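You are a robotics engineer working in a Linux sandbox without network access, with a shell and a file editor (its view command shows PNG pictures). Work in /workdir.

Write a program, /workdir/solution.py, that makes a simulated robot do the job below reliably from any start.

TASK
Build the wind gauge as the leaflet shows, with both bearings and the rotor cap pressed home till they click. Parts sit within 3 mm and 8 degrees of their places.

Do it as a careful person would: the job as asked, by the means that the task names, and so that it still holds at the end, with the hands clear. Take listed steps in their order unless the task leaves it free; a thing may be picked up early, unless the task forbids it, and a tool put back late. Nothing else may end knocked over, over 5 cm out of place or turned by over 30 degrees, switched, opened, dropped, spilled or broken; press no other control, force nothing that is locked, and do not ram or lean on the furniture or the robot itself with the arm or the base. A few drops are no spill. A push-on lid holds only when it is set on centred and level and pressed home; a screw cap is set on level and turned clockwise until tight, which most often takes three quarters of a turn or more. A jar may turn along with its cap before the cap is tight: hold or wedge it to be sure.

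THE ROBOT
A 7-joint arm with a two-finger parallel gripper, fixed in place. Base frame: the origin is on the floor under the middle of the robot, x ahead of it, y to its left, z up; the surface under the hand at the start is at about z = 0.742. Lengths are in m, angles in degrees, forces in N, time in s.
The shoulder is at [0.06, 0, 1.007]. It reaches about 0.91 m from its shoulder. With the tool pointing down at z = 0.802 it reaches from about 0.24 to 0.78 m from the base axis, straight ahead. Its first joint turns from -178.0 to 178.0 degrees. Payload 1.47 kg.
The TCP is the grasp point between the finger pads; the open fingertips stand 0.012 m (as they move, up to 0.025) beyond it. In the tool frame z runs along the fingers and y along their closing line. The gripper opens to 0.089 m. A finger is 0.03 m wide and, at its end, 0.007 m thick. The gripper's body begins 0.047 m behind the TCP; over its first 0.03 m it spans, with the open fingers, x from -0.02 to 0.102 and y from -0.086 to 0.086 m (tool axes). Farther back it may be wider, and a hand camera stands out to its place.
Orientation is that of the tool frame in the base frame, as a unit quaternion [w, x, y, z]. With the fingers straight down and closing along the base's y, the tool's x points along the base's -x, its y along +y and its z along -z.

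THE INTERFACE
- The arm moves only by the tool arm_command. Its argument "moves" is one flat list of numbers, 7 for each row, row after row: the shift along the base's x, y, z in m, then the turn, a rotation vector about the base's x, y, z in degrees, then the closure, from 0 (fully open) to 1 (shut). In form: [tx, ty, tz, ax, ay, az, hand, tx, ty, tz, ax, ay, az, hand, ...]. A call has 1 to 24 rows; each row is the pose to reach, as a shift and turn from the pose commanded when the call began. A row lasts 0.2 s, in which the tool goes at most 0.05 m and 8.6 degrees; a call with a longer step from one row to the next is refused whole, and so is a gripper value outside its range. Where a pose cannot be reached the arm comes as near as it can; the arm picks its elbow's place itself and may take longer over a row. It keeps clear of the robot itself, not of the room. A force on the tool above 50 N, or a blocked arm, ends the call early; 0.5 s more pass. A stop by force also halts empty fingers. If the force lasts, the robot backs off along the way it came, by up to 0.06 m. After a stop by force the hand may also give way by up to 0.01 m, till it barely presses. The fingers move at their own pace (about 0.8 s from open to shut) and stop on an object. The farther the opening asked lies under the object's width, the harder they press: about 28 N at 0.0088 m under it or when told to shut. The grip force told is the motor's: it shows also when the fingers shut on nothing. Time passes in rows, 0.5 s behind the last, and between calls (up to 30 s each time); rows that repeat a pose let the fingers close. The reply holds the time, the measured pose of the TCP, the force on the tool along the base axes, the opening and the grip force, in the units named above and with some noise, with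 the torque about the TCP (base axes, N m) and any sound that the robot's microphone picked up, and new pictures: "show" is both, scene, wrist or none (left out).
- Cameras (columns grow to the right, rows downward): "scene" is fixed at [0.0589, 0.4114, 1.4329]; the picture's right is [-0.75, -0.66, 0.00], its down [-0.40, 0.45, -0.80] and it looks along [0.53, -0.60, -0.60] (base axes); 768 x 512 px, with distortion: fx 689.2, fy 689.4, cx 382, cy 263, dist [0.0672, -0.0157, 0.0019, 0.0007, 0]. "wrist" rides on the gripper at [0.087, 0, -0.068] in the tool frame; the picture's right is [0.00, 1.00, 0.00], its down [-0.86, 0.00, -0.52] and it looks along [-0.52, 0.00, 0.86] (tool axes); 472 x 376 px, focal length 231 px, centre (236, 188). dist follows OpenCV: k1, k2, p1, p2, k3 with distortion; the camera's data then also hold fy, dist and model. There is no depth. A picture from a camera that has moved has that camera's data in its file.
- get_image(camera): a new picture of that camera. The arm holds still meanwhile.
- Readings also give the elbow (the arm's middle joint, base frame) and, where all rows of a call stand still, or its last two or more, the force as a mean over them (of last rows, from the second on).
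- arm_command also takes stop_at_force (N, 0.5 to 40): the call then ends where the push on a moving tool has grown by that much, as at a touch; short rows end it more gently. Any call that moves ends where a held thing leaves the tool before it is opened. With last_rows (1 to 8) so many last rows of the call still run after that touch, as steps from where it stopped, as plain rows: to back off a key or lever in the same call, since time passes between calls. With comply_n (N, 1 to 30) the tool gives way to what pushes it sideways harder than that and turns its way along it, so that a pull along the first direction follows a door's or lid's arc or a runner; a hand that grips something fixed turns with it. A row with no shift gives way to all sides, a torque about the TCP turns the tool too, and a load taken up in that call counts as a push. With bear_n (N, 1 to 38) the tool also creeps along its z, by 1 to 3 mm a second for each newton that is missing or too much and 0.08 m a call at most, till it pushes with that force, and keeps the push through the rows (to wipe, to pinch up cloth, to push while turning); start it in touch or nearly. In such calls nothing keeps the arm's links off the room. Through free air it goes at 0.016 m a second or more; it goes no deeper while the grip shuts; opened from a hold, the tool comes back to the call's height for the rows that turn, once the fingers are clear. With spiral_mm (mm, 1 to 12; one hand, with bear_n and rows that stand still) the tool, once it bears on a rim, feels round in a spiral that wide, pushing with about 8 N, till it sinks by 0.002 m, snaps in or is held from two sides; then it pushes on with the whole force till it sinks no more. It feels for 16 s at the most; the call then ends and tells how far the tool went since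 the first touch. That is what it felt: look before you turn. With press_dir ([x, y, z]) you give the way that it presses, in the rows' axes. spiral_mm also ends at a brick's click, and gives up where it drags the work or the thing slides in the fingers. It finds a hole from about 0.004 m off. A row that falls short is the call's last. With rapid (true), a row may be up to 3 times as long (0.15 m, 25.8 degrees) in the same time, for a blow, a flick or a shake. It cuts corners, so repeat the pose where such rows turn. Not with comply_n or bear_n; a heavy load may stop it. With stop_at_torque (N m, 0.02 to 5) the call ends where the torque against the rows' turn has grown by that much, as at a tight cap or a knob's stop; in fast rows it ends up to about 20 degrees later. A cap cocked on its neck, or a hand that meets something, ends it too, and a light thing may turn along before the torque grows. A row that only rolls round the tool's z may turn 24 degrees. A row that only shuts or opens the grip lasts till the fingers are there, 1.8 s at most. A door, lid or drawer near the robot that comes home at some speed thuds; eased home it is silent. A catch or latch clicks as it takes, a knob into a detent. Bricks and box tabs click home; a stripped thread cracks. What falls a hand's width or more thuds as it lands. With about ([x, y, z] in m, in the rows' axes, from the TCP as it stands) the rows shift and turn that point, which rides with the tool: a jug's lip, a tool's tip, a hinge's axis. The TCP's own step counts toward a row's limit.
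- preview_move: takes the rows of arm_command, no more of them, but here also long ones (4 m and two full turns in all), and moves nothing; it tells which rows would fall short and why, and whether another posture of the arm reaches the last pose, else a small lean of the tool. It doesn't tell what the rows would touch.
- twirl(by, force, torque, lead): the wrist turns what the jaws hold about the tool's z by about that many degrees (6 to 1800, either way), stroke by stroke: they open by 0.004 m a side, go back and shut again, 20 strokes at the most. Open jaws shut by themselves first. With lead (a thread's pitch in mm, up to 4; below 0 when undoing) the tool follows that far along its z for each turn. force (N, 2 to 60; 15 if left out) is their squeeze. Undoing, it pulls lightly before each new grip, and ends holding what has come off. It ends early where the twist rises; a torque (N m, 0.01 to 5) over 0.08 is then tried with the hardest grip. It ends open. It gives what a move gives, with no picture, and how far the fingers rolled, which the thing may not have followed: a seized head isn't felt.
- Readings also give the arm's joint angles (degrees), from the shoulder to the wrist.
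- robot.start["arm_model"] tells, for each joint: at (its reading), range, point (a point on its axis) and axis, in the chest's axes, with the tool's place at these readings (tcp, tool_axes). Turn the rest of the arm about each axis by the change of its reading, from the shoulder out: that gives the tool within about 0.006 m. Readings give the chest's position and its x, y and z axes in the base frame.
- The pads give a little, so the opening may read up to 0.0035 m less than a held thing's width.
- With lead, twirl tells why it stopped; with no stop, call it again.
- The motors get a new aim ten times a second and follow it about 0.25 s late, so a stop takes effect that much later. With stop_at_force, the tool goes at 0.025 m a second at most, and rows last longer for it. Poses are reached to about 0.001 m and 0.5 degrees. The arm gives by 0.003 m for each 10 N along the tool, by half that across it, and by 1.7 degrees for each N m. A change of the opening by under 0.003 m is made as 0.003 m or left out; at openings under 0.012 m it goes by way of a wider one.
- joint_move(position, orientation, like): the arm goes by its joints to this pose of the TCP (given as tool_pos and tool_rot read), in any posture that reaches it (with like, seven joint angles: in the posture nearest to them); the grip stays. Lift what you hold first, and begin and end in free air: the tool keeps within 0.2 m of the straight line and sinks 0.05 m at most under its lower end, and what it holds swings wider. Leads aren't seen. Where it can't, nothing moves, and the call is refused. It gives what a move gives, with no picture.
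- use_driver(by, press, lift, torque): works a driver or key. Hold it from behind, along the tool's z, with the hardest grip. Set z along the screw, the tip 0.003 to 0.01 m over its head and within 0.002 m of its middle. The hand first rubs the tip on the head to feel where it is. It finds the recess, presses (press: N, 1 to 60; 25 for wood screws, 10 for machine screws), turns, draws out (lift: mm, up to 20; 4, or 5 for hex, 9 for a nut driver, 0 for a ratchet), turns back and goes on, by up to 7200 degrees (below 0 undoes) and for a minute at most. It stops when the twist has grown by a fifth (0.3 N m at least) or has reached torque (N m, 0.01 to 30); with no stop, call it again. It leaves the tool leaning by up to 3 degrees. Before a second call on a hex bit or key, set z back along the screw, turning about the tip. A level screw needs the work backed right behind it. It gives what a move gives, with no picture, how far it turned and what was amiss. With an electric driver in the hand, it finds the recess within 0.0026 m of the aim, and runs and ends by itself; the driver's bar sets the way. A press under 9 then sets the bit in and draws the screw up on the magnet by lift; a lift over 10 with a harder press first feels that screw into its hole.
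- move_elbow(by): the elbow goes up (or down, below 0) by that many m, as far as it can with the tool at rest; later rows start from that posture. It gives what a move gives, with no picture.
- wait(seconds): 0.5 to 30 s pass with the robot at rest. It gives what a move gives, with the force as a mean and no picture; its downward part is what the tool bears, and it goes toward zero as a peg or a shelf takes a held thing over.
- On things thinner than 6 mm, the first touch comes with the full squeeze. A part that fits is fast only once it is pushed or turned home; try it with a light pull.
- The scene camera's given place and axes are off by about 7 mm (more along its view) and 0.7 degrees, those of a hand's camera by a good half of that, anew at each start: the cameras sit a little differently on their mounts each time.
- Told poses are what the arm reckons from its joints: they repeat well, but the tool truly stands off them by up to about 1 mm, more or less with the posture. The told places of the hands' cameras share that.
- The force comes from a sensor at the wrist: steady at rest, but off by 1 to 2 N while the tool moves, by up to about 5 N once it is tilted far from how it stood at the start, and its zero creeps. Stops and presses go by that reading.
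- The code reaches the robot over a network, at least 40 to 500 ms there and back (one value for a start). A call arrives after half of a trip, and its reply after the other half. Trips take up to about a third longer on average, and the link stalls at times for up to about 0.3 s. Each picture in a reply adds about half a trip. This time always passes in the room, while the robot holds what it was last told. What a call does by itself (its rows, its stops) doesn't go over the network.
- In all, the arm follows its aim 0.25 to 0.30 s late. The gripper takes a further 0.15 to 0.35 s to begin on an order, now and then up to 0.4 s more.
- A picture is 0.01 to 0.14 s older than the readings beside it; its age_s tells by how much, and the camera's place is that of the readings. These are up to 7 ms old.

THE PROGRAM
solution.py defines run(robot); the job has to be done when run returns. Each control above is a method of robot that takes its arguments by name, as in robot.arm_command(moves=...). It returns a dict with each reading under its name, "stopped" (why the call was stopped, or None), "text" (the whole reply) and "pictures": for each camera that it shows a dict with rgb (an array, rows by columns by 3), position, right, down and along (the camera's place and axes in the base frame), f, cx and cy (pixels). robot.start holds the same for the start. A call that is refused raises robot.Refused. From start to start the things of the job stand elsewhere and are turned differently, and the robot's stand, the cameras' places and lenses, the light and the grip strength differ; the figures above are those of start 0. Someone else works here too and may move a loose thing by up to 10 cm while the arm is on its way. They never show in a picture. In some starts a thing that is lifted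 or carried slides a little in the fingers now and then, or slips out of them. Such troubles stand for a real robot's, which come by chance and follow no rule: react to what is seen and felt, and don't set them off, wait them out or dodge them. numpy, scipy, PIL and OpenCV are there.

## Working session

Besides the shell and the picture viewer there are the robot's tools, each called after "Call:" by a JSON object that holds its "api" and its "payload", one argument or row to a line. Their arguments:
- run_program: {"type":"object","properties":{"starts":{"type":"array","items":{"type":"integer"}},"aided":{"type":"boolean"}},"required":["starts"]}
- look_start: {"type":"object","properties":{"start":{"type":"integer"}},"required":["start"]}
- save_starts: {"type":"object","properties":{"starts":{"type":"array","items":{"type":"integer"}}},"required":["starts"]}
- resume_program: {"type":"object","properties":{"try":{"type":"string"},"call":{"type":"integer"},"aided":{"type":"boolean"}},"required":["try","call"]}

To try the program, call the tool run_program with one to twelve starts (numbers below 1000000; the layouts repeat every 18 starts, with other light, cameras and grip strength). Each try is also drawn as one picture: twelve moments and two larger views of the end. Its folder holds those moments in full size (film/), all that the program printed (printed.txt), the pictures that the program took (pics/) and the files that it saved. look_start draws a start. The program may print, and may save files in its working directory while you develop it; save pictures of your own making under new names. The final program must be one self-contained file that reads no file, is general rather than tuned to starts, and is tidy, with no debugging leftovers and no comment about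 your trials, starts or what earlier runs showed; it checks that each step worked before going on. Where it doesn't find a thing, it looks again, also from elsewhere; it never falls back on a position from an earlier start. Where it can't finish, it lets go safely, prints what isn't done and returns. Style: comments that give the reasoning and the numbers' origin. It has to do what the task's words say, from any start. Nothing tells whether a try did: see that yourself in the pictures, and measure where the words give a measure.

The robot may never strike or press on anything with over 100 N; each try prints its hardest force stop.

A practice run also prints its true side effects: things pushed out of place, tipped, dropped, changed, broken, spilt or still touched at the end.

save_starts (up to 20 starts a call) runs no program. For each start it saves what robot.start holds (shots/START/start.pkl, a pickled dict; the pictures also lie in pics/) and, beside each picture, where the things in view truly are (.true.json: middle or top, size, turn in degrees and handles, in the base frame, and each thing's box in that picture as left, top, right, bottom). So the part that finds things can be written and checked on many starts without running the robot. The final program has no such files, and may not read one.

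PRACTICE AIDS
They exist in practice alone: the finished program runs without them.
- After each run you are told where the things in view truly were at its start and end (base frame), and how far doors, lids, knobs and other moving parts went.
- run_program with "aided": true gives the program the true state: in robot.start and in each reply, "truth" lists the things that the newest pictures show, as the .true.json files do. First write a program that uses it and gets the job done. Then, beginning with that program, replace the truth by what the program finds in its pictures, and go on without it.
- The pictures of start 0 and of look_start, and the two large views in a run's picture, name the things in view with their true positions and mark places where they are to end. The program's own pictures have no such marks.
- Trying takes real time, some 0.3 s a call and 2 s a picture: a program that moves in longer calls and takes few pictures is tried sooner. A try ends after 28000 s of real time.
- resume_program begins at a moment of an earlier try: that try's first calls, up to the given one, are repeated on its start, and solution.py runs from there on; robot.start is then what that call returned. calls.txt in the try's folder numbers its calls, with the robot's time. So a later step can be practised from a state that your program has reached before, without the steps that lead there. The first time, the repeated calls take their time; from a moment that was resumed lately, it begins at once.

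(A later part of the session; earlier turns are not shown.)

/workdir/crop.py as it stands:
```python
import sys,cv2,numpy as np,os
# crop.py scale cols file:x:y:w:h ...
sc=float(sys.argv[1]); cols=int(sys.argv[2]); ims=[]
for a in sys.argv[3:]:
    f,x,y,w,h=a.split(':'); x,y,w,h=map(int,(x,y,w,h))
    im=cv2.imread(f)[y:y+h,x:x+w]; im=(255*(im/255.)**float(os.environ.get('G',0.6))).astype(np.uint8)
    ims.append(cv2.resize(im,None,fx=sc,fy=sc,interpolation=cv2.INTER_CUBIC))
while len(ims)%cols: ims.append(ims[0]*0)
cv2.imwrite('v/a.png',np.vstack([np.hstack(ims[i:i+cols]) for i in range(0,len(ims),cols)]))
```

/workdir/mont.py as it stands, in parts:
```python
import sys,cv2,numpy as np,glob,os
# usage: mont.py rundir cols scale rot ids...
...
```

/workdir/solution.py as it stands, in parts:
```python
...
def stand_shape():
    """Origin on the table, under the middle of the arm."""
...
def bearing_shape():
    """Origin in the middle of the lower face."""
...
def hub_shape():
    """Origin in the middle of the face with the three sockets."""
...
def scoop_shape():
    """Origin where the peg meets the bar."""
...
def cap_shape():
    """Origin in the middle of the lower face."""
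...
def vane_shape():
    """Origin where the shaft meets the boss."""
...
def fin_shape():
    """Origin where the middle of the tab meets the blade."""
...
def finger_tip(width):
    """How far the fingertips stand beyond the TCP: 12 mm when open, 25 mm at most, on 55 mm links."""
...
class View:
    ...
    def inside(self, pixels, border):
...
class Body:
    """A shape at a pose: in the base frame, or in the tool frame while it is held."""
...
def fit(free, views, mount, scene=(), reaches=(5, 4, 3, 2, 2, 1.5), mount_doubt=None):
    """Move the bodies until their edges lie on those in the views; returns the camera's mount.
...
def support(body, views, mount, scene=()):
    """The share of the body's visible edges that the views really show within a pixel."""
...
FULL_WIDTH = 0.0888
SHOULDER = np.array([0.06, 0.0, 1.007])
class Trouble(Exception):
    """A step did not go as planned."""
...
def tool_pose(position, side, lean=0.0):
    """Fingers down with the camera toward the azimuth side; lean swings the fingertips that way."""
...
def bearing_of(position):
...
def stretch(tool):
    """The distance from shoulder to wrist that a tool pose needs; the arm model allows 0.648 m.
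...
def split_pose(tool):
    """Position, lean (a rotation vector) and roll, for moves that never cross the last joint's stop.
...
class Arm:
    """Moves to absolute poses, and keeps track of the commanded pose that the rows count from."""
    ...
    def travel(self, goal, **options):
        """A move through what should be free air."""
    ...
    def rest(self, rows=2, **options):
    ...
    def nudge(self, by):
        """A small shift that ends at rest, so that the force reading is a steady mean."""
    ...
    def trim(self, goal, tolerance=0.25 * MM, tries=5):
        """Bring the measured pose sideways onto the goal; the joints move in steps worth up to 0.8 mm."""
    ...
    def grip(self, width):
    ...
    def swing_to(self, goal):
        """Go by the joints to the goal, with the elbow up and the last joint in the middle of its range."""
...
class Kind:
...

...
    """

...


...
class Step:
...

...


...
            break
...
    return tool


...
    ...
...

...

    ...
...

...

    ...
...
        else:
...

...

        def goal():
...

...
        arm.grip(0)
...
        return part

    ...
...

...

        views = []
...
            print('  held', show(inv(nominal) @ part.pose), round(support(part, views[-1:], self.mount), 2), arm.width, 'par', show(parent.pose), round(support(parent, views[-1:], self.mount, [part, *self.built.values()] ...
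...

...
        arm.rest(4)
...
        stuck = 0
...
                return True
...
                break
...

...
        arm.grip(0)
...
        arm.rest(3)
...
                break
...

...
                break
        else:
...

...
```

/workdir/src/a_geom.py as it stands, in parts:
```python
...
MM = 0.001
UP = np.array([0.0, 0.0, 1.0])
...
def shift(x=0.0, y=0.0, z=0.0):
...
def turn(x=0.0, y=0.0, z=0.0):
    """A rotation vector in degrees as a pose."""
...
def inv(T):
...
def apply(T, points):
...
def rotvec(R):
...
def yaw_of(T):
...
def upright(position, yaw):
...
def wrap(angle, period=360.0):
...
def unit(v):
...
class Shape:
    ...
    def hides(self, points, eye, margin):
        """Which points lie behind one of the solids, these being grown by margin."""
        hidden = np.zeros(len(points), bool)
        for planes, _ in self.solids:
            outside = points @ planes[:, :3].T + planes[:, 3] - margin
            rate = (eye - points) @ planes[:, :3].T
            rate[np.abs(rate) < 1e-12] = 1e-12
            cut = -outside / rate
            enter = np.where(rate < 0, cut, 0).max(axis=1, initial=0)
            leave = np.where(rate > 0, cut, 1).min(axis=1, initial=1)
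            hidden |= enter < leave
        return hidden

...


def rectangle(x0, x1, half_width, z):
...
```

```bash
cd /workdir; R=$(ls -d runs/* | tail -1); cat $R/printed.txt | tr -s ' ' | cut -c1-200 | head -190
```

```text
== bearing1 3.1
 held [-0.21 0.75 -0.33] [0.45 0. 0. ] par [ 642.04 -186.75 740.56] [ 0. -0. -95.16]
 held [-0.15 0.65 -0.44] [ 0.83 -0.06 0. ] par [ 641.8 -186.78 740.21] [ 0. -0. -95.15]
 (1.5, 0) [1.5 0.6 0.3]F[-0.6 0.1 1.2] [ 1. 0.7 -0.1]F[-2.1 0.7 5. ]
 (-1.5, 0) [-0.9 0.1 -0.2]F[0.3 0.6 0.8] [-0.6 0.5 -0.6]F[1.5 1.6 3.6]
 (0, 1.5) [0. 1. 0.1]F[ 0.1 -0.1 -0.1] [-0. 1.1 -2.7]F[-0.1 -0.2 2. ]
 (0, -1.5) [ 0.6 -2.1 0.8]F[-0. -0.2 2.5] [ 0.6 -2. 0.8]F[-0.1 -0.7 4.7]
 (0.8, 0) [ 1. 0.4 -0.3]F[-0. 0.6 0.7] [ 0.1 0.9 -1.2]F[-1.8 1.6 4.1]
 (-0.8, 0) [-0.6 -0. 0.1]F[-0.3 0. -0.3] [-0.4 0.2 -0.4]F[1.3 1.5 3.6]
 (0, 0.8) [-0.4 0.4 -0.4]F[-0.1 -0.1 -0.1] [-0.3 1.2 -2.8]F[-0.1 -0.1 1.6]
 (0, -0.8) [-0. -0.6 0.1]F[0.3 0.1 0.5] [-0.2 -0.1 -0.5]F[0.1 2.6 3.6]
 (0, 0) [ 0.7 0.5 -0.1]F[-0. -0.2 -0.1] [ 0.2 0.7 -1.2]F[-2.1 0.9 3.7]
 end [ 0.6 -0.3 -3. ] []
 press [-0.6 -0.1 1.8] [0. 0. 1.7] [-0. -0. 0.] []
 press [-0.8 0. 0.6] [-0. -0. 0.4] [0. 0.2 0.2] []
 press [-0.5 -0.1 -0.8] [ 0. 0. -0.9] [ 0.2 -0.2 0.7] []
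 press [-0.5 -0.1 -0.8] [ 0. 0. -2.2] [ 0.1 -0.1 2.1] []
 press [-0.4 0. -0.9] [ 0. -0. -3.5] [-1.3 0.2 5.2] []
 press [-0.2 0.2 -0.9] [-0.1 0. -4.8] [-2.1 0.4 6.9] []
 press [-0.1 0.2 -0.9] [-0.5 0.1 -6.1] [-1.5 0.9 8. ] []
 press [-0.1 0.2 -0.9] [-0.7 0.2 -7.4] [-2.2 1. 9.4] []
 press [-0.2 0.3 -0.9] [-1. 0.4 -8.7] [-2.2 0.4 11.6] []
 press [-0.2 0.3 -1. ] [ -1.4 0.4 -10. ] [-3.1 0.4 13.2] []
 press [-0.2 0.3 -1. ] [ -1.8 0.5 -11.3] [-3.9 0.5 14.7] []
 press [-0.4 0.3 -1. ] [ -2.4 0.6 -12.6] [-1.7 0.3 14.8] []
 press [-0.4 0.3 -1. ] [ -2.7 0.6 -13.9] [-3.5 0.6 17.8] []
 press [-0.4 0.3 -1. ] [ -3.2 0.7 -15.2] [-4.4 0.6 19.4] []
 press [-0.6 0.3 -1.1] [ -3.8 0.8 -16.5] [-2.5 0.3 20. ] []
 press [-0.6 0.3 -1.1] [ -4.2 0.9 -17.8] [-4. 0.6 22.8] []
 inspect [-109.98 -0.43 88.38] [ 0.09 -0.11 -0.21] 0.9
 T sealed bearing [0.653, -0.077, 0.837] -95.0 0 [0.83, 0.844]
== bearing2 182.3
 held [-0.07 0.65 -0.21] [ 0.29 -0. 0. ] par [ 642.32 -186.43 740.62] [ 0. 0. -95.15]
 held [-0.08 0.68 -0.19] [0.54 0.03 0. ] par [ 642.21 -186.5 740.7 ] [ 0. -0. -95.21]
 (0, 0) [-0.6 -0.8 -0.6]F[0.2 0.6 0.2] [ 0.1 0.3 -3.3]F[1.3 2.3 0.8]
 end [ 0.1 -0. -3.4] []
 press [-0.3 0.5 1.7] [0. 0. 1.7] [ 0.1 -0.1 0.2] []
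 press [-0.2 0.5 -0.2] [ 0. -0. 0.4] [ 0. -0.2 0.1] []
 press [-0.3 0.5 -1.1] [ 0. -0. -0.9] [ 0.2 -0.1 0.3] []
 press [-0.2 0.4 -1.1] [ 0.1 -0.1 -2.2] [ 0.4 -0.1 1.9] []
 press [ 0. 0.3 -1.2] [ 0.1 -0.1 -3.5] [-0.5 0.4 4.8] []
 press [ 0.2 0.3 -1.2] [ 0. -0. -4.8] [ 0. -0.2 6. ] []
 press [ 0.1 0.3 -1.2] [ 0. -0.1 -6.1] [0.3 0.4 7.1] []
 press [ 0.2 0.3 -1.2] [ 0.1 0. -7.4] [-1.2 0.5 8.7] []
 press [ 0.2 0.3 -1.3] [-0.1 0.1 -8.7] [-1.8 1.7 11.2] []
 press [ 0.2 0.3 -1.3] [ -0.4 0.3 -10. ] [-2.5 2.1 12.6] []
 press [ 0.1 0.4 -1.3] [ -0.7 0.7 -11.3] [-1.5 1.3 13.2] []
 press [ 0.1 0.4 -1.3] [ -1. 0.8 -12.6] [-2.2 1.6 14.6] []
 press [ 0.1 0.4 -1.4] [ -1.3 1.1 -13.9] [-3.6 2.4 17.3] []
 press [ 0. 0.5 -1.4] [ -1.9 1.5 -15.2] [-2.5 1.4 17.7] []
 press [ 0. 0.6 -1.5] [ -2.2 1.7 -16.5] [-3.2 1.7 19.1] []
 press [-0.2 0.5 -2.2] [ -2.7 1.9 -17.8] [-1. 0.1 19.5] ['snap']
 inspect [ 1.1004e+02 -3.0000e-02 8.6290e+01] [ 0.23 -0.28 0.12] 0.93
 T sealed bearing [0.653, -0.077, 0.837] -95.0 0 [0.83, 0.844]
 T sealed bearing [0.633, -0.296, 0.836] -95.0 0 [0.829, 0.843]
== hub 259.9
 held [ 0.27 0.16 -0.48] [0.1 0.1 0.63] par [651.8 -77.34 829.06] [-2.000e-02 -1.500e-01 -9.539e+01]
 held [ 0.41 -0.12 -0.69] [0.1 0.08 0.8 ] par [651.73 -77.35 829.03] [-2.000e-02 -1.500e-01 -9.539e+01]
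 (1.5, 0) [ 1.2 -0.2 -0.6]F[ 0.2 -0.2 -0.2] [ 1.1 -0.3 -4. ]F[-0.7 0.6 -0. ]
 (-1.5, 0) [-1.7 -0.6 0.1]F[ 0.2 -0.2 0.1] [-1.1 0.2 -1.7]F[ 2. -0.4 3.8]
 (0, 1.5) [ 0.4 0.7 -0.3]F[-0.3 -0.3 -0.1] [ 0.2 0.7 -3.9]F[-0.2 -0.4 -0.2]
 (0, -1.5) [-0.3 -1. -0.7]F[-0.1 0.2 0.1] [-0.3 -0.7 -3.8]F[0.6 2.3 0.6]
 (0.8, 0) [ 1.3 0.3 -0.5]F[-0. 0. -0.] [ 0.8 0.1 -4.1]F[0.1 0.2 0.1]
 (-0.8, 0) [-1. 0. -0.9]F[0.2 0.1 0.4] [-0.5 0.1 -4.1]F[0.7 0.1 0.2]
 (0, 0.8) [-0.1 0.7 -0.7]F[ 0. -0.3 0.4] [ 0.1 0.5 -4.1]F[-0.3 -0. 0.2]
 (0, -0.8) [ 0.3 -1.5 -0.4]F[ 0. -0.2 0.3] [ 0.5 -0.6 -4.3]F[ 0.3 1. -0.2]
 (0, 0) [-0.3 -0.1 -0.4]F[0.1 0.1 0.1] [-0.1 -0.3 -4. ]F[-0. -0. 0.]
 end [ 0.6 -0.3 -25.5] ['snap']
 inspect [-110. 0.29 119.71] [-0.54 0.08 0.12] 0.83
 T rotor hub [0.653, -0.077, 0.849] -95.0 0 [0.818, 0.88]
== scoop1 414.8
 held [ 0.27 0.33 -0.02] [ 0.07 -0.04 0.25] par [652.83 -77.35 860.62] [ -0.35 0.51 -95.4 ]
 held [ 0.18 0.29 -0.06] [ 0.28 -0.16 0.23] par [652.78 -77.36 860.75] [ -0.35 0.51 -95.39]
 (1.5, 0) [ 1.5 0.2 -1.4]F[-0.1 0.2 0.2] [ 1. 0. -4.4]F[0. 0.3 0.1]
 (-1.5, 0) [-1.1 -0.9 -0.9]F[0.2 0.1 1.2] [-1.1 -0.6 -4.4]F[ 0.4 -0.4 -0.1]
 (0, 1.5) [ 0.1 1.4 -0.3]F[ 0. -0. 0.4] [ 0.3 1.3 -1.2]F[ 0.3 -0.9 4. ]
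 (0, -1.5) [ 0. -2.2 0.6]F[ 0.6 -0.2 2.3] [ 0.4 -1.8 0.5]F[ 0.8 -1. 5.2]
 (0.8, 0) [ 0.9 -0.3 -1. ]F[-0.1 0.2 0.1] [ 0.5 -0. -4.3]F[-0.4 0.1 0. ]
 (-0.8, 0) [-0.7 -0.5 -0.8]F[-0.1 -0.3 0.5] [-0.5 -0.2 -4.1]F[-0.3 0.1 0.5]
 (0, 0.8) [-0.7 0.4 -0.9]F[-0.2 -0.2 0.2] [-0.1 0.6 -4.2]F[ 0.3 0. -0.1]
 (0, -0.8) [ 0.5 -1.8 -0.7]F[0.1 0.4 0.7] [ 0.4 -1.7 -4.2]F[-0.2 -0. 0.4]
 (0, 0) [ 0.5 -0.5 -1.2]F[ 0.1 -0.1 0.6] [ 0.3 -0.5 -4.6]F[-0. -0.1 0.3]
 end [ 0.5 -0.5 -11.7] ['snap']
 inspect [-94.03 -0.19 116.88] [-0.16 2.02 0.52] 0.72
 T rotor hub [0.653, -0.078, 0.849] -95.0 3 [0.817, 0.882]
 T wind scoop [0.656, -0.13, 0.862] -95.0 7 [0.837, 0.888]
== scoop2 560.2
 held [ 0.95 -0.05 0.02] [-0. -0.05 0.26] par [652.25 -78.78 860.78] [ -0.35 0.51 -95.03]
 held [ 0.99 0. -0.03] [-0.42 -0.11 0.09] par [652.08 -78.87 860.84] [ -0.35 0.51 -95.02]
 (1.5, 0) [ 1.5 0.6 -0.7]F[-0. -0.5 0.4] [ 1.2 1. -2.9]F[-0. -0.5 0.3]
 (-1.5, 0) [-1.7 -0. 0.4]F[ 0.8 -0.8 1.5] [-1.4 -0.5 -0.5]F[ 1.7 -0.5 4.1]
 (0, 1.5) [-0.2 1.8 -0.5]F[ 0.4 -0. 0.6] [-0.2 1.1 -1.2]F[ 1.5 -0.5 3.7]
 (0, -1.5) [ 0.2 -1.7 0.1]F[ 0.6 -0.3 1.6] [ 0. -2.1 0.1]F[ 1.9 -0.4 6. ]
 (0.8, 0) [ 0.4 -0.1 -0.4]F[-0.3 0.2 0.4] [ 0.3 -0.3 -1.6]F[1.3 0.2 4. ]
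 (-0.8, 0) [-0.6 0.4 -0.5]F[-0. -0.2 0.4] [-0.3 -0.3 -1.1]F[ 1.3 -0.4 3.3]
 (0, 0.8) [ 0.1 0.4 -0.7]F[-0. -0.2 0.5] [ 0.4 0.4 -4. ]F[ 0.1 -0.1 0.3]
 (0, -0.8) [ 0.2 -0.6 -0.5]F[-0.3 0.3 -0.1] [ 0.1 -0.4 -3.5]F[-0.4 0.3 -0.4]
 (0, 0) [ 0.3 0.7 -0.9]F[ 0. -0. 0.] [ 0.2 0.5 -4.1]F[ 0.2 0.1 -0.1]
 end [ 0.2 0.3 -11.7] ['snap']
 inspect [-115. -13.26 118.21] [-4.0000e-02 1.4700e+00 -1.1819e+02] 0.7
 T rotor hub [0.652, -0.078, 0.849] -93.0 3 [0.816, 0.883]
 T wind scoop [0.605, -0.058, 0.864] 147.0 6 [0.839, 0.889]
 T wind scoop [0.656, -0.129, 0.864] -93.0 6 [0.838, 0.89]
== scoop3 716.1
 held [0.88 0.21 0.01] [-0.19 0.03 0.5 ] par [651.83 -77.84 860.83] [ -0.34 0.51 -93.11]
 held [ 0.96 0.18 -0.05] [-0.17 0.21 0.37] par [651.8 -77.87 860.94] [ -0.34 0.51 -92.72]
 (0, 0) [-0.5 -0.3 -0.8]F[-0.4 -0.3 0.1] [-0.5 -0.1 -4.1]F[-0.6 0.2 -0.3]
 end [ 0.5 -0.1 -11.6] ['snap']
 inspect [-117.38 11.34 119.29] [ -1.72 3.37 121.6 ] 0.77
 T rotor hub [0.652, -0.078, 0.849] -93.0 0 [0.818, 0.88]
 T wind scoop [0.694, -0.048, 0.865] 27.0 4 [0.842, 0.889]
 T wind scoop [0.606, -0.057, 0.865] 147.0 4 [0.842, 0.889]
 T wind scoop [0.657, -0.128, 0.865] -93.0 4 [0.842, 0.889]
== cap 777.6
 held [-0.09 0.33 -0.21] [0.21 0.09 0. ] par [651.86 -77.91 860.81] [ -0.35 0.51 -95.57]
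 held [ 0.03 0.18 -0.6 ] [0.68 0.16 0. ] par [651.74 -77.95 860.64] [ -0.35 0.51 -96.26]
 (1.5, 0) [ 1.2 0.1 -0.4]F[-0.3 0.3 0.3] [ 1.1 0. -3.5]F[-0.5 0.3 0.1]
 (-1.5, 0) [-1.6 0.1 -0.4]F[0.1 0.3 0.2] [-1.6 0.1 -3.6]F[ 0.6 0.2 -0.1]
 (0, 1.5) [ 0. 1.6 -0.4]F[-0.1 0.2 0.3] [ 0.1 1.2 -3.3]F[-0.4 -0. 0.4]
 (0, -1.5) [ 0.4 -1.9 0.6]F[0.3 0.3 2.2] [ 0.4 -1.7 0.6]F[0.3 0. 4.2]
 (0.8, 0) [ 0.3 -0.3 -0.3]F[-0.3 0.3 0.2] [ 0.2 -0.4 -3.6]F[-0.4 0.2 0.1]
 (-0.8, 0) [-0.5 -0.1 -0.5]F[ 0.3 -0. 0.1] [-0.5 -0.1 -3.4]F[ 0.2 -0.1 0. ]
 (0, 0.8) [ 0.1 0.7 -0.5]F[-0.3 0.1 0.1] [ 0.6 0.8 -3.4]F[-0.2 0.1 -0.1]
 (0, -0.8) [-0.1 -0.4 -0.5]F[ 0.3 -0.2 0.4] [-0.4 -0.2 -3.8]F[0.3 0.1 0.4]
 (0, 0) [-0.2 -0.3 -0.7]F[ 0.2 0.1 -0.1] [-0.5 -0.1 -3.5]F[ 0.5 0.4 -0.2]
 end [ 1.1 0.3 -6.4] ['snap']
 press [-1. -0.5 1.4] [0. 0. 1.7] [-0. -0. 0.3] []
 press [-0.9 -0.5 1.1] [-0. -0. 0.4] [ 0.1 -0.3 1.6] []
 press [-0.7 -0.6 1. ] [ 0. -0.1 -0.9] [-0.3 -0.3 3.8] []
 press [-0.4 -0.2 1.3] [-0. -0.1 -2.2] [-0.7 -0.2 5.1] []
 press [-0.3 0.1 1.2] [-0.1 -0.1 -3.5] [-1.3 -0.6 7.5] []
 press [-0.5 -0.1 1.2] [-0.3 -0.2 -4.8] [-1.1 -0.2 8.7] []
 press [-0.3 -0.2 1.1] [-0.5 -0.3 -6.1] [-2. -0.3 10.2] []
 press [-0.2 -0.3 1. ] [-0.8 -0.3 -7.4] [-2.1 -0. 11.4] []
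 press [-0.2 -0.1 0.9] [-1.1 -0.3 -8.7] [-2.3 -0.3 13.5] []
 press [-0.1 -0.1 0.8] [ -1.4 -0.3 -10. ] [-2.6 -0.4 14.7] []
 press [-0.7 -0.5 -0.1] [ -1.8 -0.4 -11.3] [-2.8 0.2 15.3] ['snap']
 inspect [-109.15 0.32 132.44] [ 0.27 -0.01 -0.86] 0.78
 T rotor hub [0.653, -0.077, 0.849] -93.0 0 [0.818, 0.88]
 T wind scoop [0.694, -0.048, 0.866] 27.0 2 [0.844, 0.888]
 T wind scoop [0.607, -0.056, 0.866] 147.0 2 [0.844, 0.888]
 T wind scoop [0.657, -0.128, 0.866] -93.0 2 [0.844, 0.888]
 T rotor cap [0.653, -0.077, 0.88] -97.0 0 [0.872, 0.888]
== vane 942.2
 held [ 0.07 -0.19 -0.2 ] [ 0.05 0.48 -0.05] par [ 632.47 -295.92 827.26] [-6.000e-02 -4.000e-01 -9.504e+01]
 held [ 0.24 -0.19 -0.59] [-0.03 0.53 0.04] par [ 632.45 -296.01 827.25] [-6.000e-02 -4.000e-01 -9.504e+01]
 (1.5, 0) [ 1.8 -0.3 -0.3]F[-0.4 0.1 0.6] [ 1.1 -0.4 -3.4]F[-1.8 1.9 0.2]
 (-1.5, 0) [-1.7 0. 0.7]F[ 0.3 -0.2 2.5] [-1.7 0. 0.7]F[ 0.3 -0.5 4.5]
 (0, 1.5) [-0.3 0.8 -0.4]F[0.6 0.2 0.4] [-0.1 0.6 -1. ]F[ 1.5 -2.1 4.5]
 (0, -1.5) [-0.5 -1.5 -0. ]F[0.4 0.3 1. ] [ 0.2 -0.7 -0.8]F[1.5 1. 3.8]
 (0.8, 0) [ 1. -1. -0.7]F[-0.1 0.1 0.1] [ 0.7 -0.3 -2.9]F[-0.1 0.1 0.1]
 (-0.8, 0) [-0.6 0.7 -0.5]F[0.1 0.2 0.4] [-0.2 0. -1.1]F[ 1.6 -0.1 4.1]
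 (0, 0.8) [-0.4 0.5 0.1]F[-0. -0.1 0.4] [-0.2 0.3 -3.8]F[ 0.4 -0.1 0.2]
 (0, -0.8) [ 0.1 -0.6 -0.6]F[0.4 0.2 0.1] [-0. -0.2 -3.4]F[0.6 0.2 0.3]
 (0, 0) [-0.5 0.2 -0.5]F[0.1 0.1 0. ] [-0.2 0.1 -3.9]F[ 0.7 -0. 0.5]
 end [ -0. 0.1 -25.2] ['snap']
 inspect [110.16 -0.23 103.09] [-1.47 0.03 0.1 ] 0.84
 T rotor hub [0.653, -0.077, 0.849] -93.0 0 [0.818, 0.88]
 T wind scoop [0.694, -0.048, 0.866] 27.0 2 [0.844, 0.888]
 T wind scoop [0.607, -0.056, 0.866] 147.0 2 [0.844, 0.888]
 T wind scoop [0.657, -0.128, 0.866] -93.0 2 [0.844, 0.888]
 T wind vane [0.633, -0.298, 0.841] -95.0 0 [0.817, 0.865]
 T rotor cap [0.653, -0.077, 0.88] -97.0 0 [0.872, 0.888]
== fin 1096.2
 held [0.4 0.41 0.03] [ 0.08 0.03 -0.11] par [ 632.63 -295.24 843.34] [ -1.09 1.24 -94.99]
 held [0.51 0.58 0.08] [0.37 0.08 0.36] par [ 632.54 -295.44 843.09] [ -1.09 1.24 -95. ]
 (1.5, 0) [ 1.4 -0. -1. ]F[-0.3 0.1 -0.1] [ 1.4 -0.1 -3.4]F[ 0.1 -0.1 -0.1]
 (-1.5, 0) [-1.2 -0. -0.5]F[0.5 0. 0.5] [ 0. 0.3 -1.8]F[2. 0. 3.3]
 (0, 1.5) [ 0.1 1.5 -0.6]F[0.4 0.2 0.6] [ 0.2 1.4 -1.8]F[ 0.5 -0.1 3.4]
 (0, -1.5) [-0.4 -1.2 -0.6]F[ 0.1 0.3 -0.1] [ 0.7 -1.5 -2.1]F[1.5 0.3 2.6]
 (0.8, 0) [ 0.8 0.1 -0.5]F[0.3 0.2 0.5] [ 1. 0.1 -2.6]F[0.2 0.1 1.3]
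 (-0.8, 0) [-1.5 0.3 -0.2]F[ 0.1 -0. 0.3] [-1.1 0.4 -1.5]F[ 0.6 -0.2 3.6]
 (0, 0.8) [ 0.4 -0. -0.6]F[0.4 0. 0.1] [ 0.9 0.7 -2.3]F[ 2.2 -0.5 2.1]
 (0, -0.8) [-0.7 -0.9 -0.2]F[-0.1 0.3 0.1] [ 0.4 -0.7 -2.3]F[1.6 0.5 2.7]
 (0, 0) [-0.6 -0.5 -1. ]F[-0.1 -0.1 0.3] [ 0.7 -0.1 -2.4]F[1. 0.1 2.7]
 end [-0.2 -0.9 -2.6] ['snap']
 inspect [ 1.7228e+02 -1.4000e-01 1.2075e+02] [0.17 0.98 0.81] 0.86
 T rotor hub [0.653, -0.077, 0.849] -93.0 0 [0.818, 0.88]
 T wind scoop [0.694, -0.048, 0.866] 27.0 2 [0.844, 0.888]
 T wind scoop [0.607, -0.056, 0.866] 147.0 2 [0.844, 0.888]
 T wind scoop [0.657, -0.128, 0.866] -93.0 2 [0.844, 0.888]
 T wind vane [0.633, -0.299, 0.841] -96.0 3 [0.813, 0.869]
 T tail fin [0.625, -0.374, 0.883] -96.0 10 [0.846, 0.921]
 T rotor cap [0.653, -0.077, 0.88] -97.0 0 [0.872, 0.888]
 
```

```bash
cd /workdir && python3 - <<'EOF'
s=open('src/a_geom.py').read()
s=s.replace('''        return hidden

''','''        return hidden

    def distance(self, points):
        """About how far the nearest of the points is from the solids; below zero inside."""
        return min((points @ planes[:, :3].T + planes[:, 3]).max(axis=1).min() for planes, _ in self.solids)

''')
open('src/a_geom.py','w').write(s)
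EOF
cat > src/f_job.py <<'EOF'
# ---------------------------------------------------------------- the job

CARRY_HEIGHT = 0.23   # TCP over the table: a hanging shaft then clears the finished rotor by 25 mm
MOST_STRETCH = 0.640  # leaves the elbow bent by about 18 degrees


class Kind:
    """What is known about one sort of part.

    width: between the fingers. pinch: where the fingertips end on it. tip: the middle of the end
    that goes in first. travel: how far it goes in. period: the turn after which it looks the same
    again (0 if round). clicks: whether it has to be pressed home.
    """

    def __init__(self, name, shape, width, pinch, tip, travel, period, clicks=False):
        self.name, self.shape, self.period, self.clicks = name, shape, period, clicks
        self.width, self.pinch, self.travel = width * MM, np.array(pinch) * MM, travel * MM
        self.tip = tip * MM * UP


BEARING = Kind('bearing', bearing_shape(), 30, (0, 0, 6), 0, 4, 0, clicks=True)
HUB = Kind('hub', hub_shape(), 48, (0, 0, -19), -43.5, 25, 120)
SCOOP = Kind('scoop', scoop_shape(), 12, (17, 0, 1.8), -11.6, 11.6, 360)
CAP = Kind('cap', cap_shape(), 30, (0, 0, 2.5), 0, 6.5, 0, clicks=True)
VANE = Kind('vane', vane_shape(), 24, (0, 0, 1.5), -27.5, 25, 360)
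FIN = Kind('fin', fin_shape(), 3, (12, 0, 10), -9.5, 9.5, 360)


class Step:
    """One part's place: seat is its pose in its parent's frame once it is set in."""

    def __init__(self, name, kind, parent, seat):
        self.name, self.kind, self.parent, self.seat = name, kind, parent, seat


# The leaflet's steps 2 to 7. Bearings and cap stop 1 mm short of home until they are pressed.
STEPS = [Step('rotor bearing', BEARING, 'stand', shift(-0.110, 0, 0.088)),
         Step('vane bearing', BEARING, 'stand', shift(0.110, 0, 0.088)),
         Step('hub', HUB, 'stand', shift(-0.110, 0, 0.1195)),
         Step('first scoop', SCOOP, 'hub', shift(0.0135)),
         Step('second scoop', SCOOP, 'hub', turn(z=-120) @ shift(0.0135)),
         Step('third scoop', SCOOP, 'hub', turn(z=120) @ shift(0.0135)),
         Step('cap', CAP, 'hub', shift(z=0.0115)),
         Step('vane', VANE, 'stand', shift(0.110, 0, 0.1033)),
         Step('fin', FIN, 'vane', shift(0.0623, 0, 0.0181))]


def within_reach(tool, limit=0.63):
    """The pose, drawn in toward the shoulder as far as the arm's length demands."""
    inward = unit((SHOULDER - tool[:3, 3]) * [1, 1, 0])
    for _ in range(200):
        if stretch(tool) <= limit:
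            break
        tool = shift(*2 * MM * inward) @ tool
    return tool


def at_height(tool, z):
    return shift(z=z - tool[2, 3]) @ tool


class Builder:
    def __init__(self, robot):
        self.arm = Arm(robot)
        self.mount = np.eye(4)  # the hand camera's true pose in the frame of its told one
        self.table = 0.742      # the task's figure, until the stand has been measured
        self.built = {}

    # ---- getting about

    def go_over(self, goal):
        """Rise, cross at carrying height and come down to the goal."""
        arm, height = self.arm, self.table + CARRY_HEIGHT
        if np.linalg.norm((goal - arm.aim)[:2, 3]) > 0.07:
            for pose in (arm.aim, goal):
                if pose[2, 3] < height - 5 * MM:
                    arm.travel(within_reach(at_height(pose, height)))
        arm.travel(goal)

    def viewpoint(self, target, distance, side=0.0, lean=20.0):
        """A pose that aims the camera at the target; side counts from the direction away from the robot."""
        tool = tool_pose([0, 0, 0], bearing_of(target) + side, lean)
        return within_reach(shift(*(target - apply(tool @ self.arm.lens, [0, 0, distance]))) @ tool)

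    def look_at(self, target, distance, side=0.0, lean=20.0):
        self.go_over(self.viewpoint(target, distance, side, lean))
        return self.arm.look()

    # ---- measuring

    def calibrate(self):
        """Views of the stand from all round give its pose and the camera's true place on the hand."""
        stand, views = self.built['stand'], []
        for x, distance, side, lean in ((0, .25, 0, 25), (-.08, .18, 80, 0), (-.08, .18, 150, -10),
                                        (0.08, .18, 0, 0), (0.08, .18, -80, 10), (0.06, .18, -150, -5)):
            views.append(self.look_at(apply(stand.pose, [x, 0, 0.092]), distance, side, lean))
        free = [(stand, (10, 10, 10, 0, 0, 5))]
        fit(free, views[:1], self.mount, reaches=(12, 8, 6, 4, 3))
        self.mount = fit(free, views, self.mount, reaches=(14, 14, 12, 10, 8, 8, 6, 6, 4, 4, 3, 3, 2, 2, 2, 1.5, 1.5),
                         mount_doubt=(5, 5, 5, 0.6, 0.6, 0.6))
        self.table = stand.pose[2, 3]
        print('mount', show(self.mount), 'stand', show(stand.pose), support(stand, views, self.mount))  # DBG

    def refit_gauge(self, views, names=(), extra=()):
        """Measure the stand anew, carrying along all that is built on it, and then the named parts."""
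        stand = self.built['stand']
        before = stand.pose.copy()
        scene = [*self.built.values(), *extra]
        fit([(stand, (3, 3, 0.3, 0, 0, 2))], views, self.mount, scene)
        for name, body in self.built.items():
            if body is not stand:
                body.pose = stand.pose @ inv(before) @ body.pose
            if name in names and body is not stand:
                fit([(body, (1.5, 1.5, 0.3, 2, 2, 5))], views, self.mount, scene)

    # ---- taking a part

    def plan_grasp(self, kind, part):
        """The tool's pose in the part's frame: as upright as the arm's reach allows."""
        outward = bearing_of(part.pose[:3, 3]) - yaw_of(part.pose)
        if kind in (SCOOP, FIN):
            choices = [(abs(lean - (-12 if kind is FIN else 0)), 180, lean) for lean in range(-36, 37, 3)]
        elif kind is VANE:
            choices = [(abs(lean) + 3 * abs(side), side, lean) for lean in range(0, 46, 3) for side in (0, 6, 12)]
        else:
            choices = [(lean, outward, lean) for lean in range(0, 37, 3)]
        for _, side, lean in sorted(choices):
            pinch = kind.pinch + 0.012 * abs(np.sin(np.radians(lean))) * UP
            grasp = tool_pose(pinch, side, lean) @ shift(z=-finger_tip(kind.width))
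            level = upright(part.pose[:3, 3], yaw_of(part.pose))
            if stretch(shift(z=0.035) @ level @ grasp) < MOST_STRETCH:
                print('  grasp', side, lean, round(stretch(level @ grasp), 3))  # DBG
                return grasp
        raise Trouble(f'the {kind.name} is out of reach')

    def pick(self, kind):
        arm = self.arm
        part = self.find(kind)
        grasp = self.plan_grasp(kind, part)
        spin = 2 if kind.period else 0
        rock = 1 if kind.period else 0

        def goal():
            return upright(part.pose[:3, 3], yaw_of(part.pose)) @ grasp

        self.go_over(within_reach(shift(z=0.07) @ goal(), MOST_STRETCH))
        arm.grip(kind.width + 0.024)
        view = arm.look()
        fit([(part, (1, 1, 0.3, rock, rock, spin))], [view], self.mount)
        print('  hover', show(part.pose), round(support(part, [view], self.mount), 2)); truth(arm, kind.name, part.pose)  # DBG
        arm.travel(shift(z=0.03) @ goal(), stop_at_force=6)
        arm.travel(goal(), stop_at_force=6)
        arm.trim(goal(), 0.4 * MM, 3)
        view = arm.look(); print('  at', round(support(part, [view], self.mount), 2)); truth(arm, kind.name, part.pose)  # DBG
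        arm.grip(0)
        if abs(arm.width - kind.width + 0.5 * MM) > 2 * MM:
            raise Trouble(f'the fingers did not close on the {kind.name}')
        part.pose, part.held = inv(arm.tool) @ upright(part.pose[:3, 3], yaw_of(part.pose)), True
        part.pose[1, 3] = 0  # the fingers centre it
        arm.travel(shift(z=0.035) @ arm.aim, step=0.006)
        return part

    # ---- setting it in

    def line_up(self, step, part):
        """Hover over the seat, measuring part and seat in the same pictures; returns the seated tool pose."""
        arm, kind, parent = self.arm, step.kind, self.built[step.parent]

        def seated():
            seat = parent.pose @ step.seat
            if not kind.period:
                seat = seat @ turn(z=wrap(bearing_of(seat[:3, 3]) - split_pose(seat @ inv(part.pose))[5]))
            return seat @ inv(part.pose), seat[:3, 2]

        views = []
        nominal = part.pose.copy()  # DBG
        for gap in (0.02, 0.004):
            goal, axis = seated()
            self.go_over(shift(*axis * (kind.travel + gap)) @ goal)
            views.append(arm.look())
            self.refit_gauge(views, [step.parent], [part])
            fit([(part, (1, 1, 0.3, 0.5, 0.5, 1 if kind.period else 0))], views, self.mount, self.built.values())
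            print('  held', show(inv(nominal) @ part.pose), round(support(part, views[-1:], self.mount), 2), arm.width, 'par', show(parent.pose), round(support(parent, views[-1:], self.mount, [part, *self.built.values()]), 2)); truth(arm, kind.name, arm.tool @ part.pose)  # DBG
        return seated()

    def insert(self, kind, goal, axis):
        """Feel the part into its seat; True if it went all the way."""
        arm = self.arm
        start = shift(*axis * (kind.travel + 1.5 * MM)) @ goal
        arm.travel(start)
        arm.trim(start)
        arm.rest(4)
        free = arm.force
        out = ''  # DBG
        stuck = 0
        for _ in range(45):
            force = arm.force - free
            push = force @ axis
            side = force - push * axis
            miss = (arm.tool - goal)[:3, 3]
            left = miss @ axis
            out += f' {np.round(miss / MM, 1)}F{force.round(1)}' if np.linalg.norm(force) > 1.2 else ' .'  # DBG
            if push > 3 and left < 1.5 * MM:
                print('  in', out)  # DBG
                return True
            stuck = stuck + 1 if push > 2.5 else 0
            if stuck > 5 or left < -8 * MM:
                break
            give = unit(side) * min(0.35 * MM * max(np.linalg.norm(side) - 0.4, 0), 0.7 * MM)
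            entered = kind.travel - left > 3 * MM
            down = np.clip(left, 1.2 * MM, 4 * MM) if entered and push < 1 else 1.2 * MM
            arm.nudge(give - axis * (down if push < 3 else 0))
        print('  FAILED', out)  # DBG
        return False

    def press(self, step):
        """Push a bearing or the cap home with the shut fingertips."""
        arm, body = self.arm, self.built[step.name]
        top = apply(body.pose, [0, 0, 0.014 if step.kind is BEARING else 0.016])
        start = tool_pose(top + (finger_tip(0) + 2 * MM) * UP, bearing_of(top))
        inward = unit((SHOULDER - top) * [1, 1, 0])
        arm.grip(0)
        arm.travel(start, step=0.01)
        arm.rest(3)
        free = arm.force
        arm.nudge(-3 * MM * UP)
        out = ''  # DBG
        for _ in range(20):
            force = arm.force - free
            out += f' {force.round(0)}'  # DBG
            if 'snap' in ' '.join(arm.sounds) or force[2] > 41:
                break
            arm.nudge(0.15 * MM * force * [1, 1, 0] + 3 * MM * (0.2 * inward - UP))
        print('  press', out, arm.sounds, ((arm.tool - start)[:3, 3] / MM).round(1))  # DBG
        arm.travel(start, step=0.005)
        arm.travel(shift(z=0.03) @ start)

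    def do(self, step):
        arm, kind = self.arm, step.kind
        part = self.pick(kind)
        arm.sounds = []
        for _ in range(4):
            goal, axis = self.line_up(step, part)
            if self.insert(kind, goal, axis):
                break
        else:
            raise Trouble(f'the {step.name} does not go in')
        part.pose, part.held = arm.tool @ part.pose, False
        self.built[step.name] = part
        arm.nudge(1.5 * MM * axis)
        arm.grip(kind.width + 0.012)
        arm.travel(shift(z=0.06 if kind is FIN else 0.03) @ arm.aim, step=0.01)
        if kind.clicks:
            self.press(step)
        arm.grip(FULL_WIDTH)
        centre = apply(part.pose, kind.shape.points.mean(axis=0))
        views = [self.look_at(centre, 0.19 if kind is FIN else 0.17, side, lean) for side, lean in ((0, 5), (-70, 20))]
        self.refit_gauge(views, [step.parent, step.name])
        print('  result', show(inv(self.built[step.parent].pose @ step.seat) @ part.pose), round(support(part, views, self.mount, self.built.values()), 2)); truth(arm, kind.name, part.pose)  # DBG

    def build(self):
        self.survey()
        self.calibrate()
        for step in STEPS:
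            print('==', step.name, self.arm.reply['clock'])  # DBG
            self.do(step)


EOF
cat > src/x_dbg.py <<'EOF'
import pickle
np.set_printoptions(suppress=True,linewidth=200)
def show(T): return f'{np.round(T[:3,3]*1000,1)}{np.round(rotvec(T),1)}'
MID=dict(bearing=[0,0,.007],hub=[0,0,-.0125],scoop=[.036,.0075,.005],cap=[0,0,.008],vane=[.0025,0,-.0036],fin=[.01,0,.023],arm=[0,0,.046])
def things(a,name): return [t for t in a.reply.get('truth',[]) if t['name'].endswith(name)]
def truth(a,name,pose):
    c=apply(pose,MID[name]); ts=things(a,name)
    if ts:
        t=min(ts,key=lambda t:np.linalg.norm(c-t['centre'])); print('     T',t['centre'],t['yaw'],t['tilt'],'err',((c-t['centre'])*1000).round(1),round(wrap(yaw_of(pose)-t['yaw']),1))
LOG=[]; SEEN={}
_look=Arm.look
def look(self):
    import sys
    v=_look(self); f=sys._getframe(1); v.n=len(LOG)
    LOG.append(dict(tag=f.f_code.co_name+'<'+f.f_back.f_code.co_name,width=self.width,tool=self.tool,clock=self.reply['clock'],truth=self.reply.get('truth'),cam=v.camera[:3,3].copy()))
    return v
Arm.look=look
_read=Arm._read
def read(self,r):
    _read(self,r)
    if r.get('heard') and r['heard']!='snap' or (r['stopped'] and 'as much as was asked' not in r['stopped']) or 'out of reach' in r['text']:
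        print('  !!',r['clock'],r['tool_pos'],r['width'],r.get('heard'),r['stopped'],[l for l in r['text'].split('\n') if 'out of reach' in l])
Arm._read=read
EOF
cat > aided.py <<'EOF'
def true_pose(t,name): return upright(t['centre'],t['yaw'])@shift(*-np.array(MID[name]))
def survey(self):
    a=self.arm; self.known={}
    for k,az in enumerate((30,-5,-40)):
        p=self.viewpoint(apply(turn(z=az),[.6,0,self.table])+[.06,0,0],.42,0,25)
        a.swing_to(p) if k==0 else a.travel(p)
        a.look()
        for n in MID:
            if things(a,n): self.known[n]=things(a,n)
    self.built['stand']=Body(stand_shape(),true_pose(self.known['arm'][0],'arm'))
def find(self,kind):
    def best():
        ts=things(self.arm,kind.name) or self.known[kind.name]
        ts=[t for t in ts if t['centre'][2]<self.table+.07] or self.known[kind.name]
        return min(ts,key=lambda t:np.hypot(*t['centre'][:2]))
    self.look_at(np.array(best()['centre']),.28,0,25)
    vs=[self.look_at(np.array(best()['centre']),.19,s,l) for s,l in((-40,30),(0,10))]
    b=Body(kind.shape,true_pose(best(),kind.name)); r=1 if kind.period else 0
    fit([(b,(3,3,2,r,r,3*r))],vs,self.mount); print('  found',show(b.pose),round(support(b,vs,self.mount),2)); truth(self.arm,kind.name,b.pose)
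    return b
Builder.survey=survey; Builder.find=find
def run(robot):
    b=Builder(robot)
    try: b.build()
    except Trouble as e:
        print('TROUBLE',e); b.arm.rest(5); b.arm.rest(1,show='both')
        for t in b.arm.reply['truth']: print(t['name'],t['centre'],t.get('yaw'),t.get('tilt'))
    pickle.dump((LOG,b.mount),open('log.pkl','wb'))
    print('\n'*1500)
EOF
cat src/[abcefx]_*.py aided.py > solution.py
```

```text
(no output)
```

Call:
{"api": "run_program", "payload": {
  "starts": [13,7,17],
  "aided": true
}}

```text
start 13: the program ran to its end; ended at 782 s after 478 calls; force stops 0; side effects: none; picture: runs/009_start13/film.png
truly, at the start (base frame, m): wind gauge arm middle [0.701, 0.07, 0.796], turned -75.0 degrees; rotor hub middle [0.631, 0.434, 0.789], turned -75.0 degrees; wind scoop middle [0.686, 0.354, 0.775], turned -75.0 degrees; wind scoop middle [0.613, 0.335, 0.775], turned -75.0 degrees; wind scoop middle [0.541, 0.316, 0.775], turned -75.0 degrees; wind vane middle [0.8, -0.206, 0.782], turned -82.0 degrees; tail fin middle [0.724, -0.2, 0.789], turned -82.0 degrees; sealed bearing middle [0.652, -0.19, 0.761], turned -82.0 degrees; sealed bearing middle [0.663, -0.264, 0.761], turned -82.0 degrees; rotor cap middle [0.535, 0.409, 0.762], turned -75.0 degrees
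truly, at the end (base frame, m): wind gauge arm middle [0.701, 0.07, 0.796], turned -75.0 degrees; rotor hub middle [0.673, 0.176, 0.856], turned -78.0 degrees; wind scoop middle [0.705, 0.215, 0.873], turned 42.0 degrees; wind scoop middle [0.623, 0.184, 0.873], turned 162.0 degrees; wind scoop middle [0.69, 0.129, 0.873], turned -78.0 degrees; wind vane middle [0.729, -0.039, 0.849], turned -75.0 degrees; tail fin middle [0.747, -0.109, 0.89], turned -75.0 degrees; sealed bearing middle [0.728, -0.037, 0.844], turned -61.0 degrees; rotor cap middle [0.673, 0.176, 0.887], turned -92.0 degrees; vane parts tray middle [0.732, -0.219, 0.767], turned -82.0 degrees; wind gauge leaflet middle [0.931, 0.073, 0.882], turned -75.0 degrees
.4 -0.7 -0. ] 0.79
     T [0.729, -0.039, 0.849] -75.0 0 err [ 1.   0.2 -1.1] -0.4
== fin 701.5
  found [ 722.2 -189.3  765.4][ -0.   -0.1 -81.9] 0.89
     T [0.724, -0.2, 0.789] -82.0 0 err [-0.4  0.9 -0.6] 0.1
  grasp 180 -12 0.597
  hover [ 722.4 -189.3  765.4][  0.4  -0.2 -81.4] 0.99
     T [0.724, -0.2, 0.789] -82.0 0 err [-0.3  0.7 -0.6] 0.6
  at 0.76
     T [0.724, -0.2, 0.789] -82.0 0 err [-0.3  0.7 -0.6] 0.6
  held [0.6 0.1 0.1][0.2 0.  0.2] 0.98 0.0029 par [728.5 -36.7 851.2][ -0.   -0.4 -75.4] 0.88
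     T [0.744, -0.106, 0.923] -75.0 2 err [-0.3 -0.  -0.2] -0.1
  held [0.9 0.2 0.1][0.4 0.1 0.1] 0.92 0.0029 par [728.5 -37.  850.9][ -0.7  -0.  -75.5] 0.78
     T [0.746, -0.106, 0.907] -75.0 1 err [-0.1 -0.2 -0.9] -0.3
  in  . . . . [0.4 0.2 7.3]F[ 0.5 -1.   1.6] [ 0.6 -0.4  6.6]F[ 0.7 -1.4  2.9] . . . . [ 0.8 -0.7 -1.1]F[ 0.2 -0.9  3. ] [ 1.1 -0.8 -1.5]F[-0.2 -0.8  4.1]
  result [-0.2  0.2  0.8][ 1.2 -0.1 -0.1] 0.91
     T [0.747, -0.109, 0.89] -75.0 3 err [0.1 0.7 0.3] -0.5

start 7: the program ran to its end; ended at 648 s after 386 calls; force stops 0; side effects: none; picture: runs/009_start7/film.png
truly, at the start (base frame, m): wind gauge arm middle [0.653, -0.196, 0.777], turned -93.0 degrees; rotor hub middle [0.697, 0.173, 0.771], turned -93.0 degrees; wind scoop middle [0.725, 0.08, 0.756], turned -93.0 degrees; wind scoop middle [0.65, 0.084, 0.756], turned -93.0 degrees; wind scoop middle [0.575, 0.088, 0.756], turned -93.0 degrees; wind vane middle [0.682, -0.529, 0.763], turned -104.0 degrees; tail fin middle [0.614, -0.494, 0.771], turned -104.0 degrees; sealed bearing middle [0.551, -0.458, 0.742], turned -104.0 degrees; sealed bearing middle [0.532, -0.531, 0.742], turned -104.0 degrees; rotor cap middle [0.597, 0.178, 0.743], turned -93.0 degrees; vane parts tray middle [0.614, -0.515, 0.748], turned -104.0 degrees
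truly, at the end (base frame, m): wind gauge arm middle [0.653, -0.196, 0.777], turned -93.0 degrees; rotor hub middle [0.659, -0.086, 0.838], turned -91.0 degrees; wind scoop middle [0.699, -0.055, 0.854], turned 29.0 degrees; wind scoop middle [0.612, -0.067, 0.854], turned 149.0 degrees; wind scoop middle [0.665, -0.136, 0.854], turned -91.0 degrees; wind vane middle [0.682, -0.529, 0.763], turned -104.0 degrees; tail fin middle [0.614, -0.494, 0.771], turned -104.0 degrees; sealed bearing middle [0.648, -0.306, 0.825], turned -83.0 degrees; rotor cap middle [0.659, -0.086, 0.869], turned -120.0 degrees; vane parts tray middle [0.614, -0.515, 0.748], turned -104.0 degrees; wind gauge leaflet middle [0.88, -0.271, 0.864], turned -92.0 degrees
0.086, 0.881] -119.0 1 err [ 0.1  0.2 -0.8] -0.4
  in  . . . . . . [ 0.5 -0.5  0.3]F[-0.4  0.2  2. ] [ 0.6 -0.5  0.2]F[-0.6  0.3  4. ]
  press  [-1.  0.  2.] [-1.  1.  6.] [-2.  0. 10.] [-1.  0. 13.] [-2.  1. 16.] ['snap'] [-0.2  0.  -2.8]
  result [-0.2  0.5  0.1][  0.6  -0.6 -26.2] 0.8
     T [0.659, -0.086, 0.869] -120.0 0 err [0.2 0.3 0.6] 0.6
== vane 628.6
  found [ 683.6 -526.1  766.4][   1.1    1.4 -103.6] 0.91
     T [0.682, -0.529, 0.763] -104.0 2 err [ 1.   0.6 -0.3] 0.3
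TROUBLE the vane is out of reach
wind gauge arm [0.653, -0.196, 0.777] -93.0 0
rotor hub [0.659, -0.086, 0.838] -91.0 0
wind scoop [0.699, -0.055, 0.854] 29.0 2
wind scoop [0.612, -0.067, 0.854] 149.0 2
wind scoop [0.665, -0.136, 0.854] -91.0 2
wind vane [0.682, -0.529, 0.763] -104.0 2
tail fin [0.614, -0.494, 0.771] -104.0 0
sealed bearing [0.648, -0.306, 0.825] -83.0 0
rotor cap [0.659, -0.086, 0.869] -120.0 0
vane parts tray [0.614, -0.515, 0.748] -104.0 0
wind gauge leaflet [0.88, -0.271, 0.864] -92.0 0

start 17: the program ran to its end; ended at 492 s after 335 calls; force stops 0; side effects: none; picture: runs/009_start17/film.png
truly, at the start (base frame, m): wind gauge arm middle [0.656, -0.186, 0.78], turned -104.0 degrees; rotor hub middle [0.768, 0.167, 0.773], turned -104.0 degrees; wind scoop middle [0.778, 0.071, 0.759], turned -104.0 degrees; wind scoop middle [0.706, 0.089, 0.759], turned -104.0 degrees; wind scoop middle [0.633, 0.107, 0.759], turned -104.0 degrees; wind vane middle [0.618, -0.497, 0.766], turned -98.0 degrees; tail fin middle [0.547, -0.469, 0.774], turned -99.0 degrees; sealed bearing middle [0.481, -0.439, 0.745], turned -99.0 degrees; sealed bearing middle [0.469, -0.513, 0.745], turned -99.0 degrees; rotor cap middle [0.671, 0.191, 0.746], turned -104.0 degrees; rotor parts tray middle [0.703, 0.111, 0.751], turned -104.0 degrees
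truly, at the end (base frame, m): wind gauge arm middle [0.656, -0.186, 0.78], turned -104.0 degrees; rotor hub middle [0.682, -0.08, 0.84], turned -101.0 degrees; wind scoop middle [0.727, -0.056, 0.856], turned 19.0 degrees; wind scoop middle [0.639, -0.052, 0.856], turned 139.0 degrees; wind scoop middle [0.68, -0.13, 0.856], turned -101.0 degrees; wind vane middle [0.618, -0.497, 0.766], turned -98.0 degrees; tail fin middle [0.547, -0.469, 0.774], turned -99.0 degrees; sealed bearing middle [0.63, -0.293, 0.828], turned -79.0 degrees; rotor cap middle [0.673, 0.115, 0.746], turned -104.0 degrees; rotor parts tray middle [0.703, 0.111, 0.751], turned -104.0 degrees; washing basket middle [0.968, 0.082, 0.779], turned -104.0 degrees; teal t-shirt middle [0.979, 0.09, 0.773], its own corners (two of the hem, then the upper outer ends) [[0.902, 0.114, 0.74], [0.98, 0.113, 0.74], [0.972, -0.01, 0.739], [0.938, 0.175, 0.741]], the middle of its top edge [1.056, 0.017, 0.74], 17% lying open
.4 0.8][2.5 4.8 0.2] 0.75
     T [0.727, -0.056, 0.856] 19.0 4 err [-0.1 -0.1 -0.5] -0.0
== cap 465.8
  found [671.3 190.5 737.7][   0.    0. -104.] 0.83
     T [0.671, 0.191, 0.746] -104.0 0 err [ 0.3 -0.5 -0.3] 0.0
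  grasp 121.31052992033528 0 0.564
  hover [671.1 190.8 737.6][   0.    0. -104.] 0.9
     T [0.671, 0.191, 0.746] -104.0 0 err [ 0.1 -0.2 -0.4] 0.0
  at 0.01
     T [0.673, 0.115, 0.746] -104.0 0 err [-1.9 75.8 -0.4] 0.0
TROUBLE the fingers did not close on the cap
wind gauge arm [0.656, -0.186, 0.78] -104.0 0
rotor hub [0.682, -0.08, 0.84] -101.0 0
wind scoop [0.727, -0.056, 0.856] 19.0 4
wind scoop [0.639, -0.052, 0.856] 139.0 4
wind scoop [0.68, -0.13, 0.856] -101.0 4
wind vane [0.618, -0.497, 0.766] -98.0 2
tail fin [0.547, -0.469, 0.774] -99.0 0
sealed bearing [0.63, -0.293, 0.828] -79.0 0
rotor cap [0.673, 0.115, 0.746] -104.0 0
rotor parts tray [0.703, 0.111, 0.751] -104.0 0
washing basket [0.968, 0.082, 0.779] -104.0 0
teal t-shirt [0.979, 0.09, 0.773] None None
```

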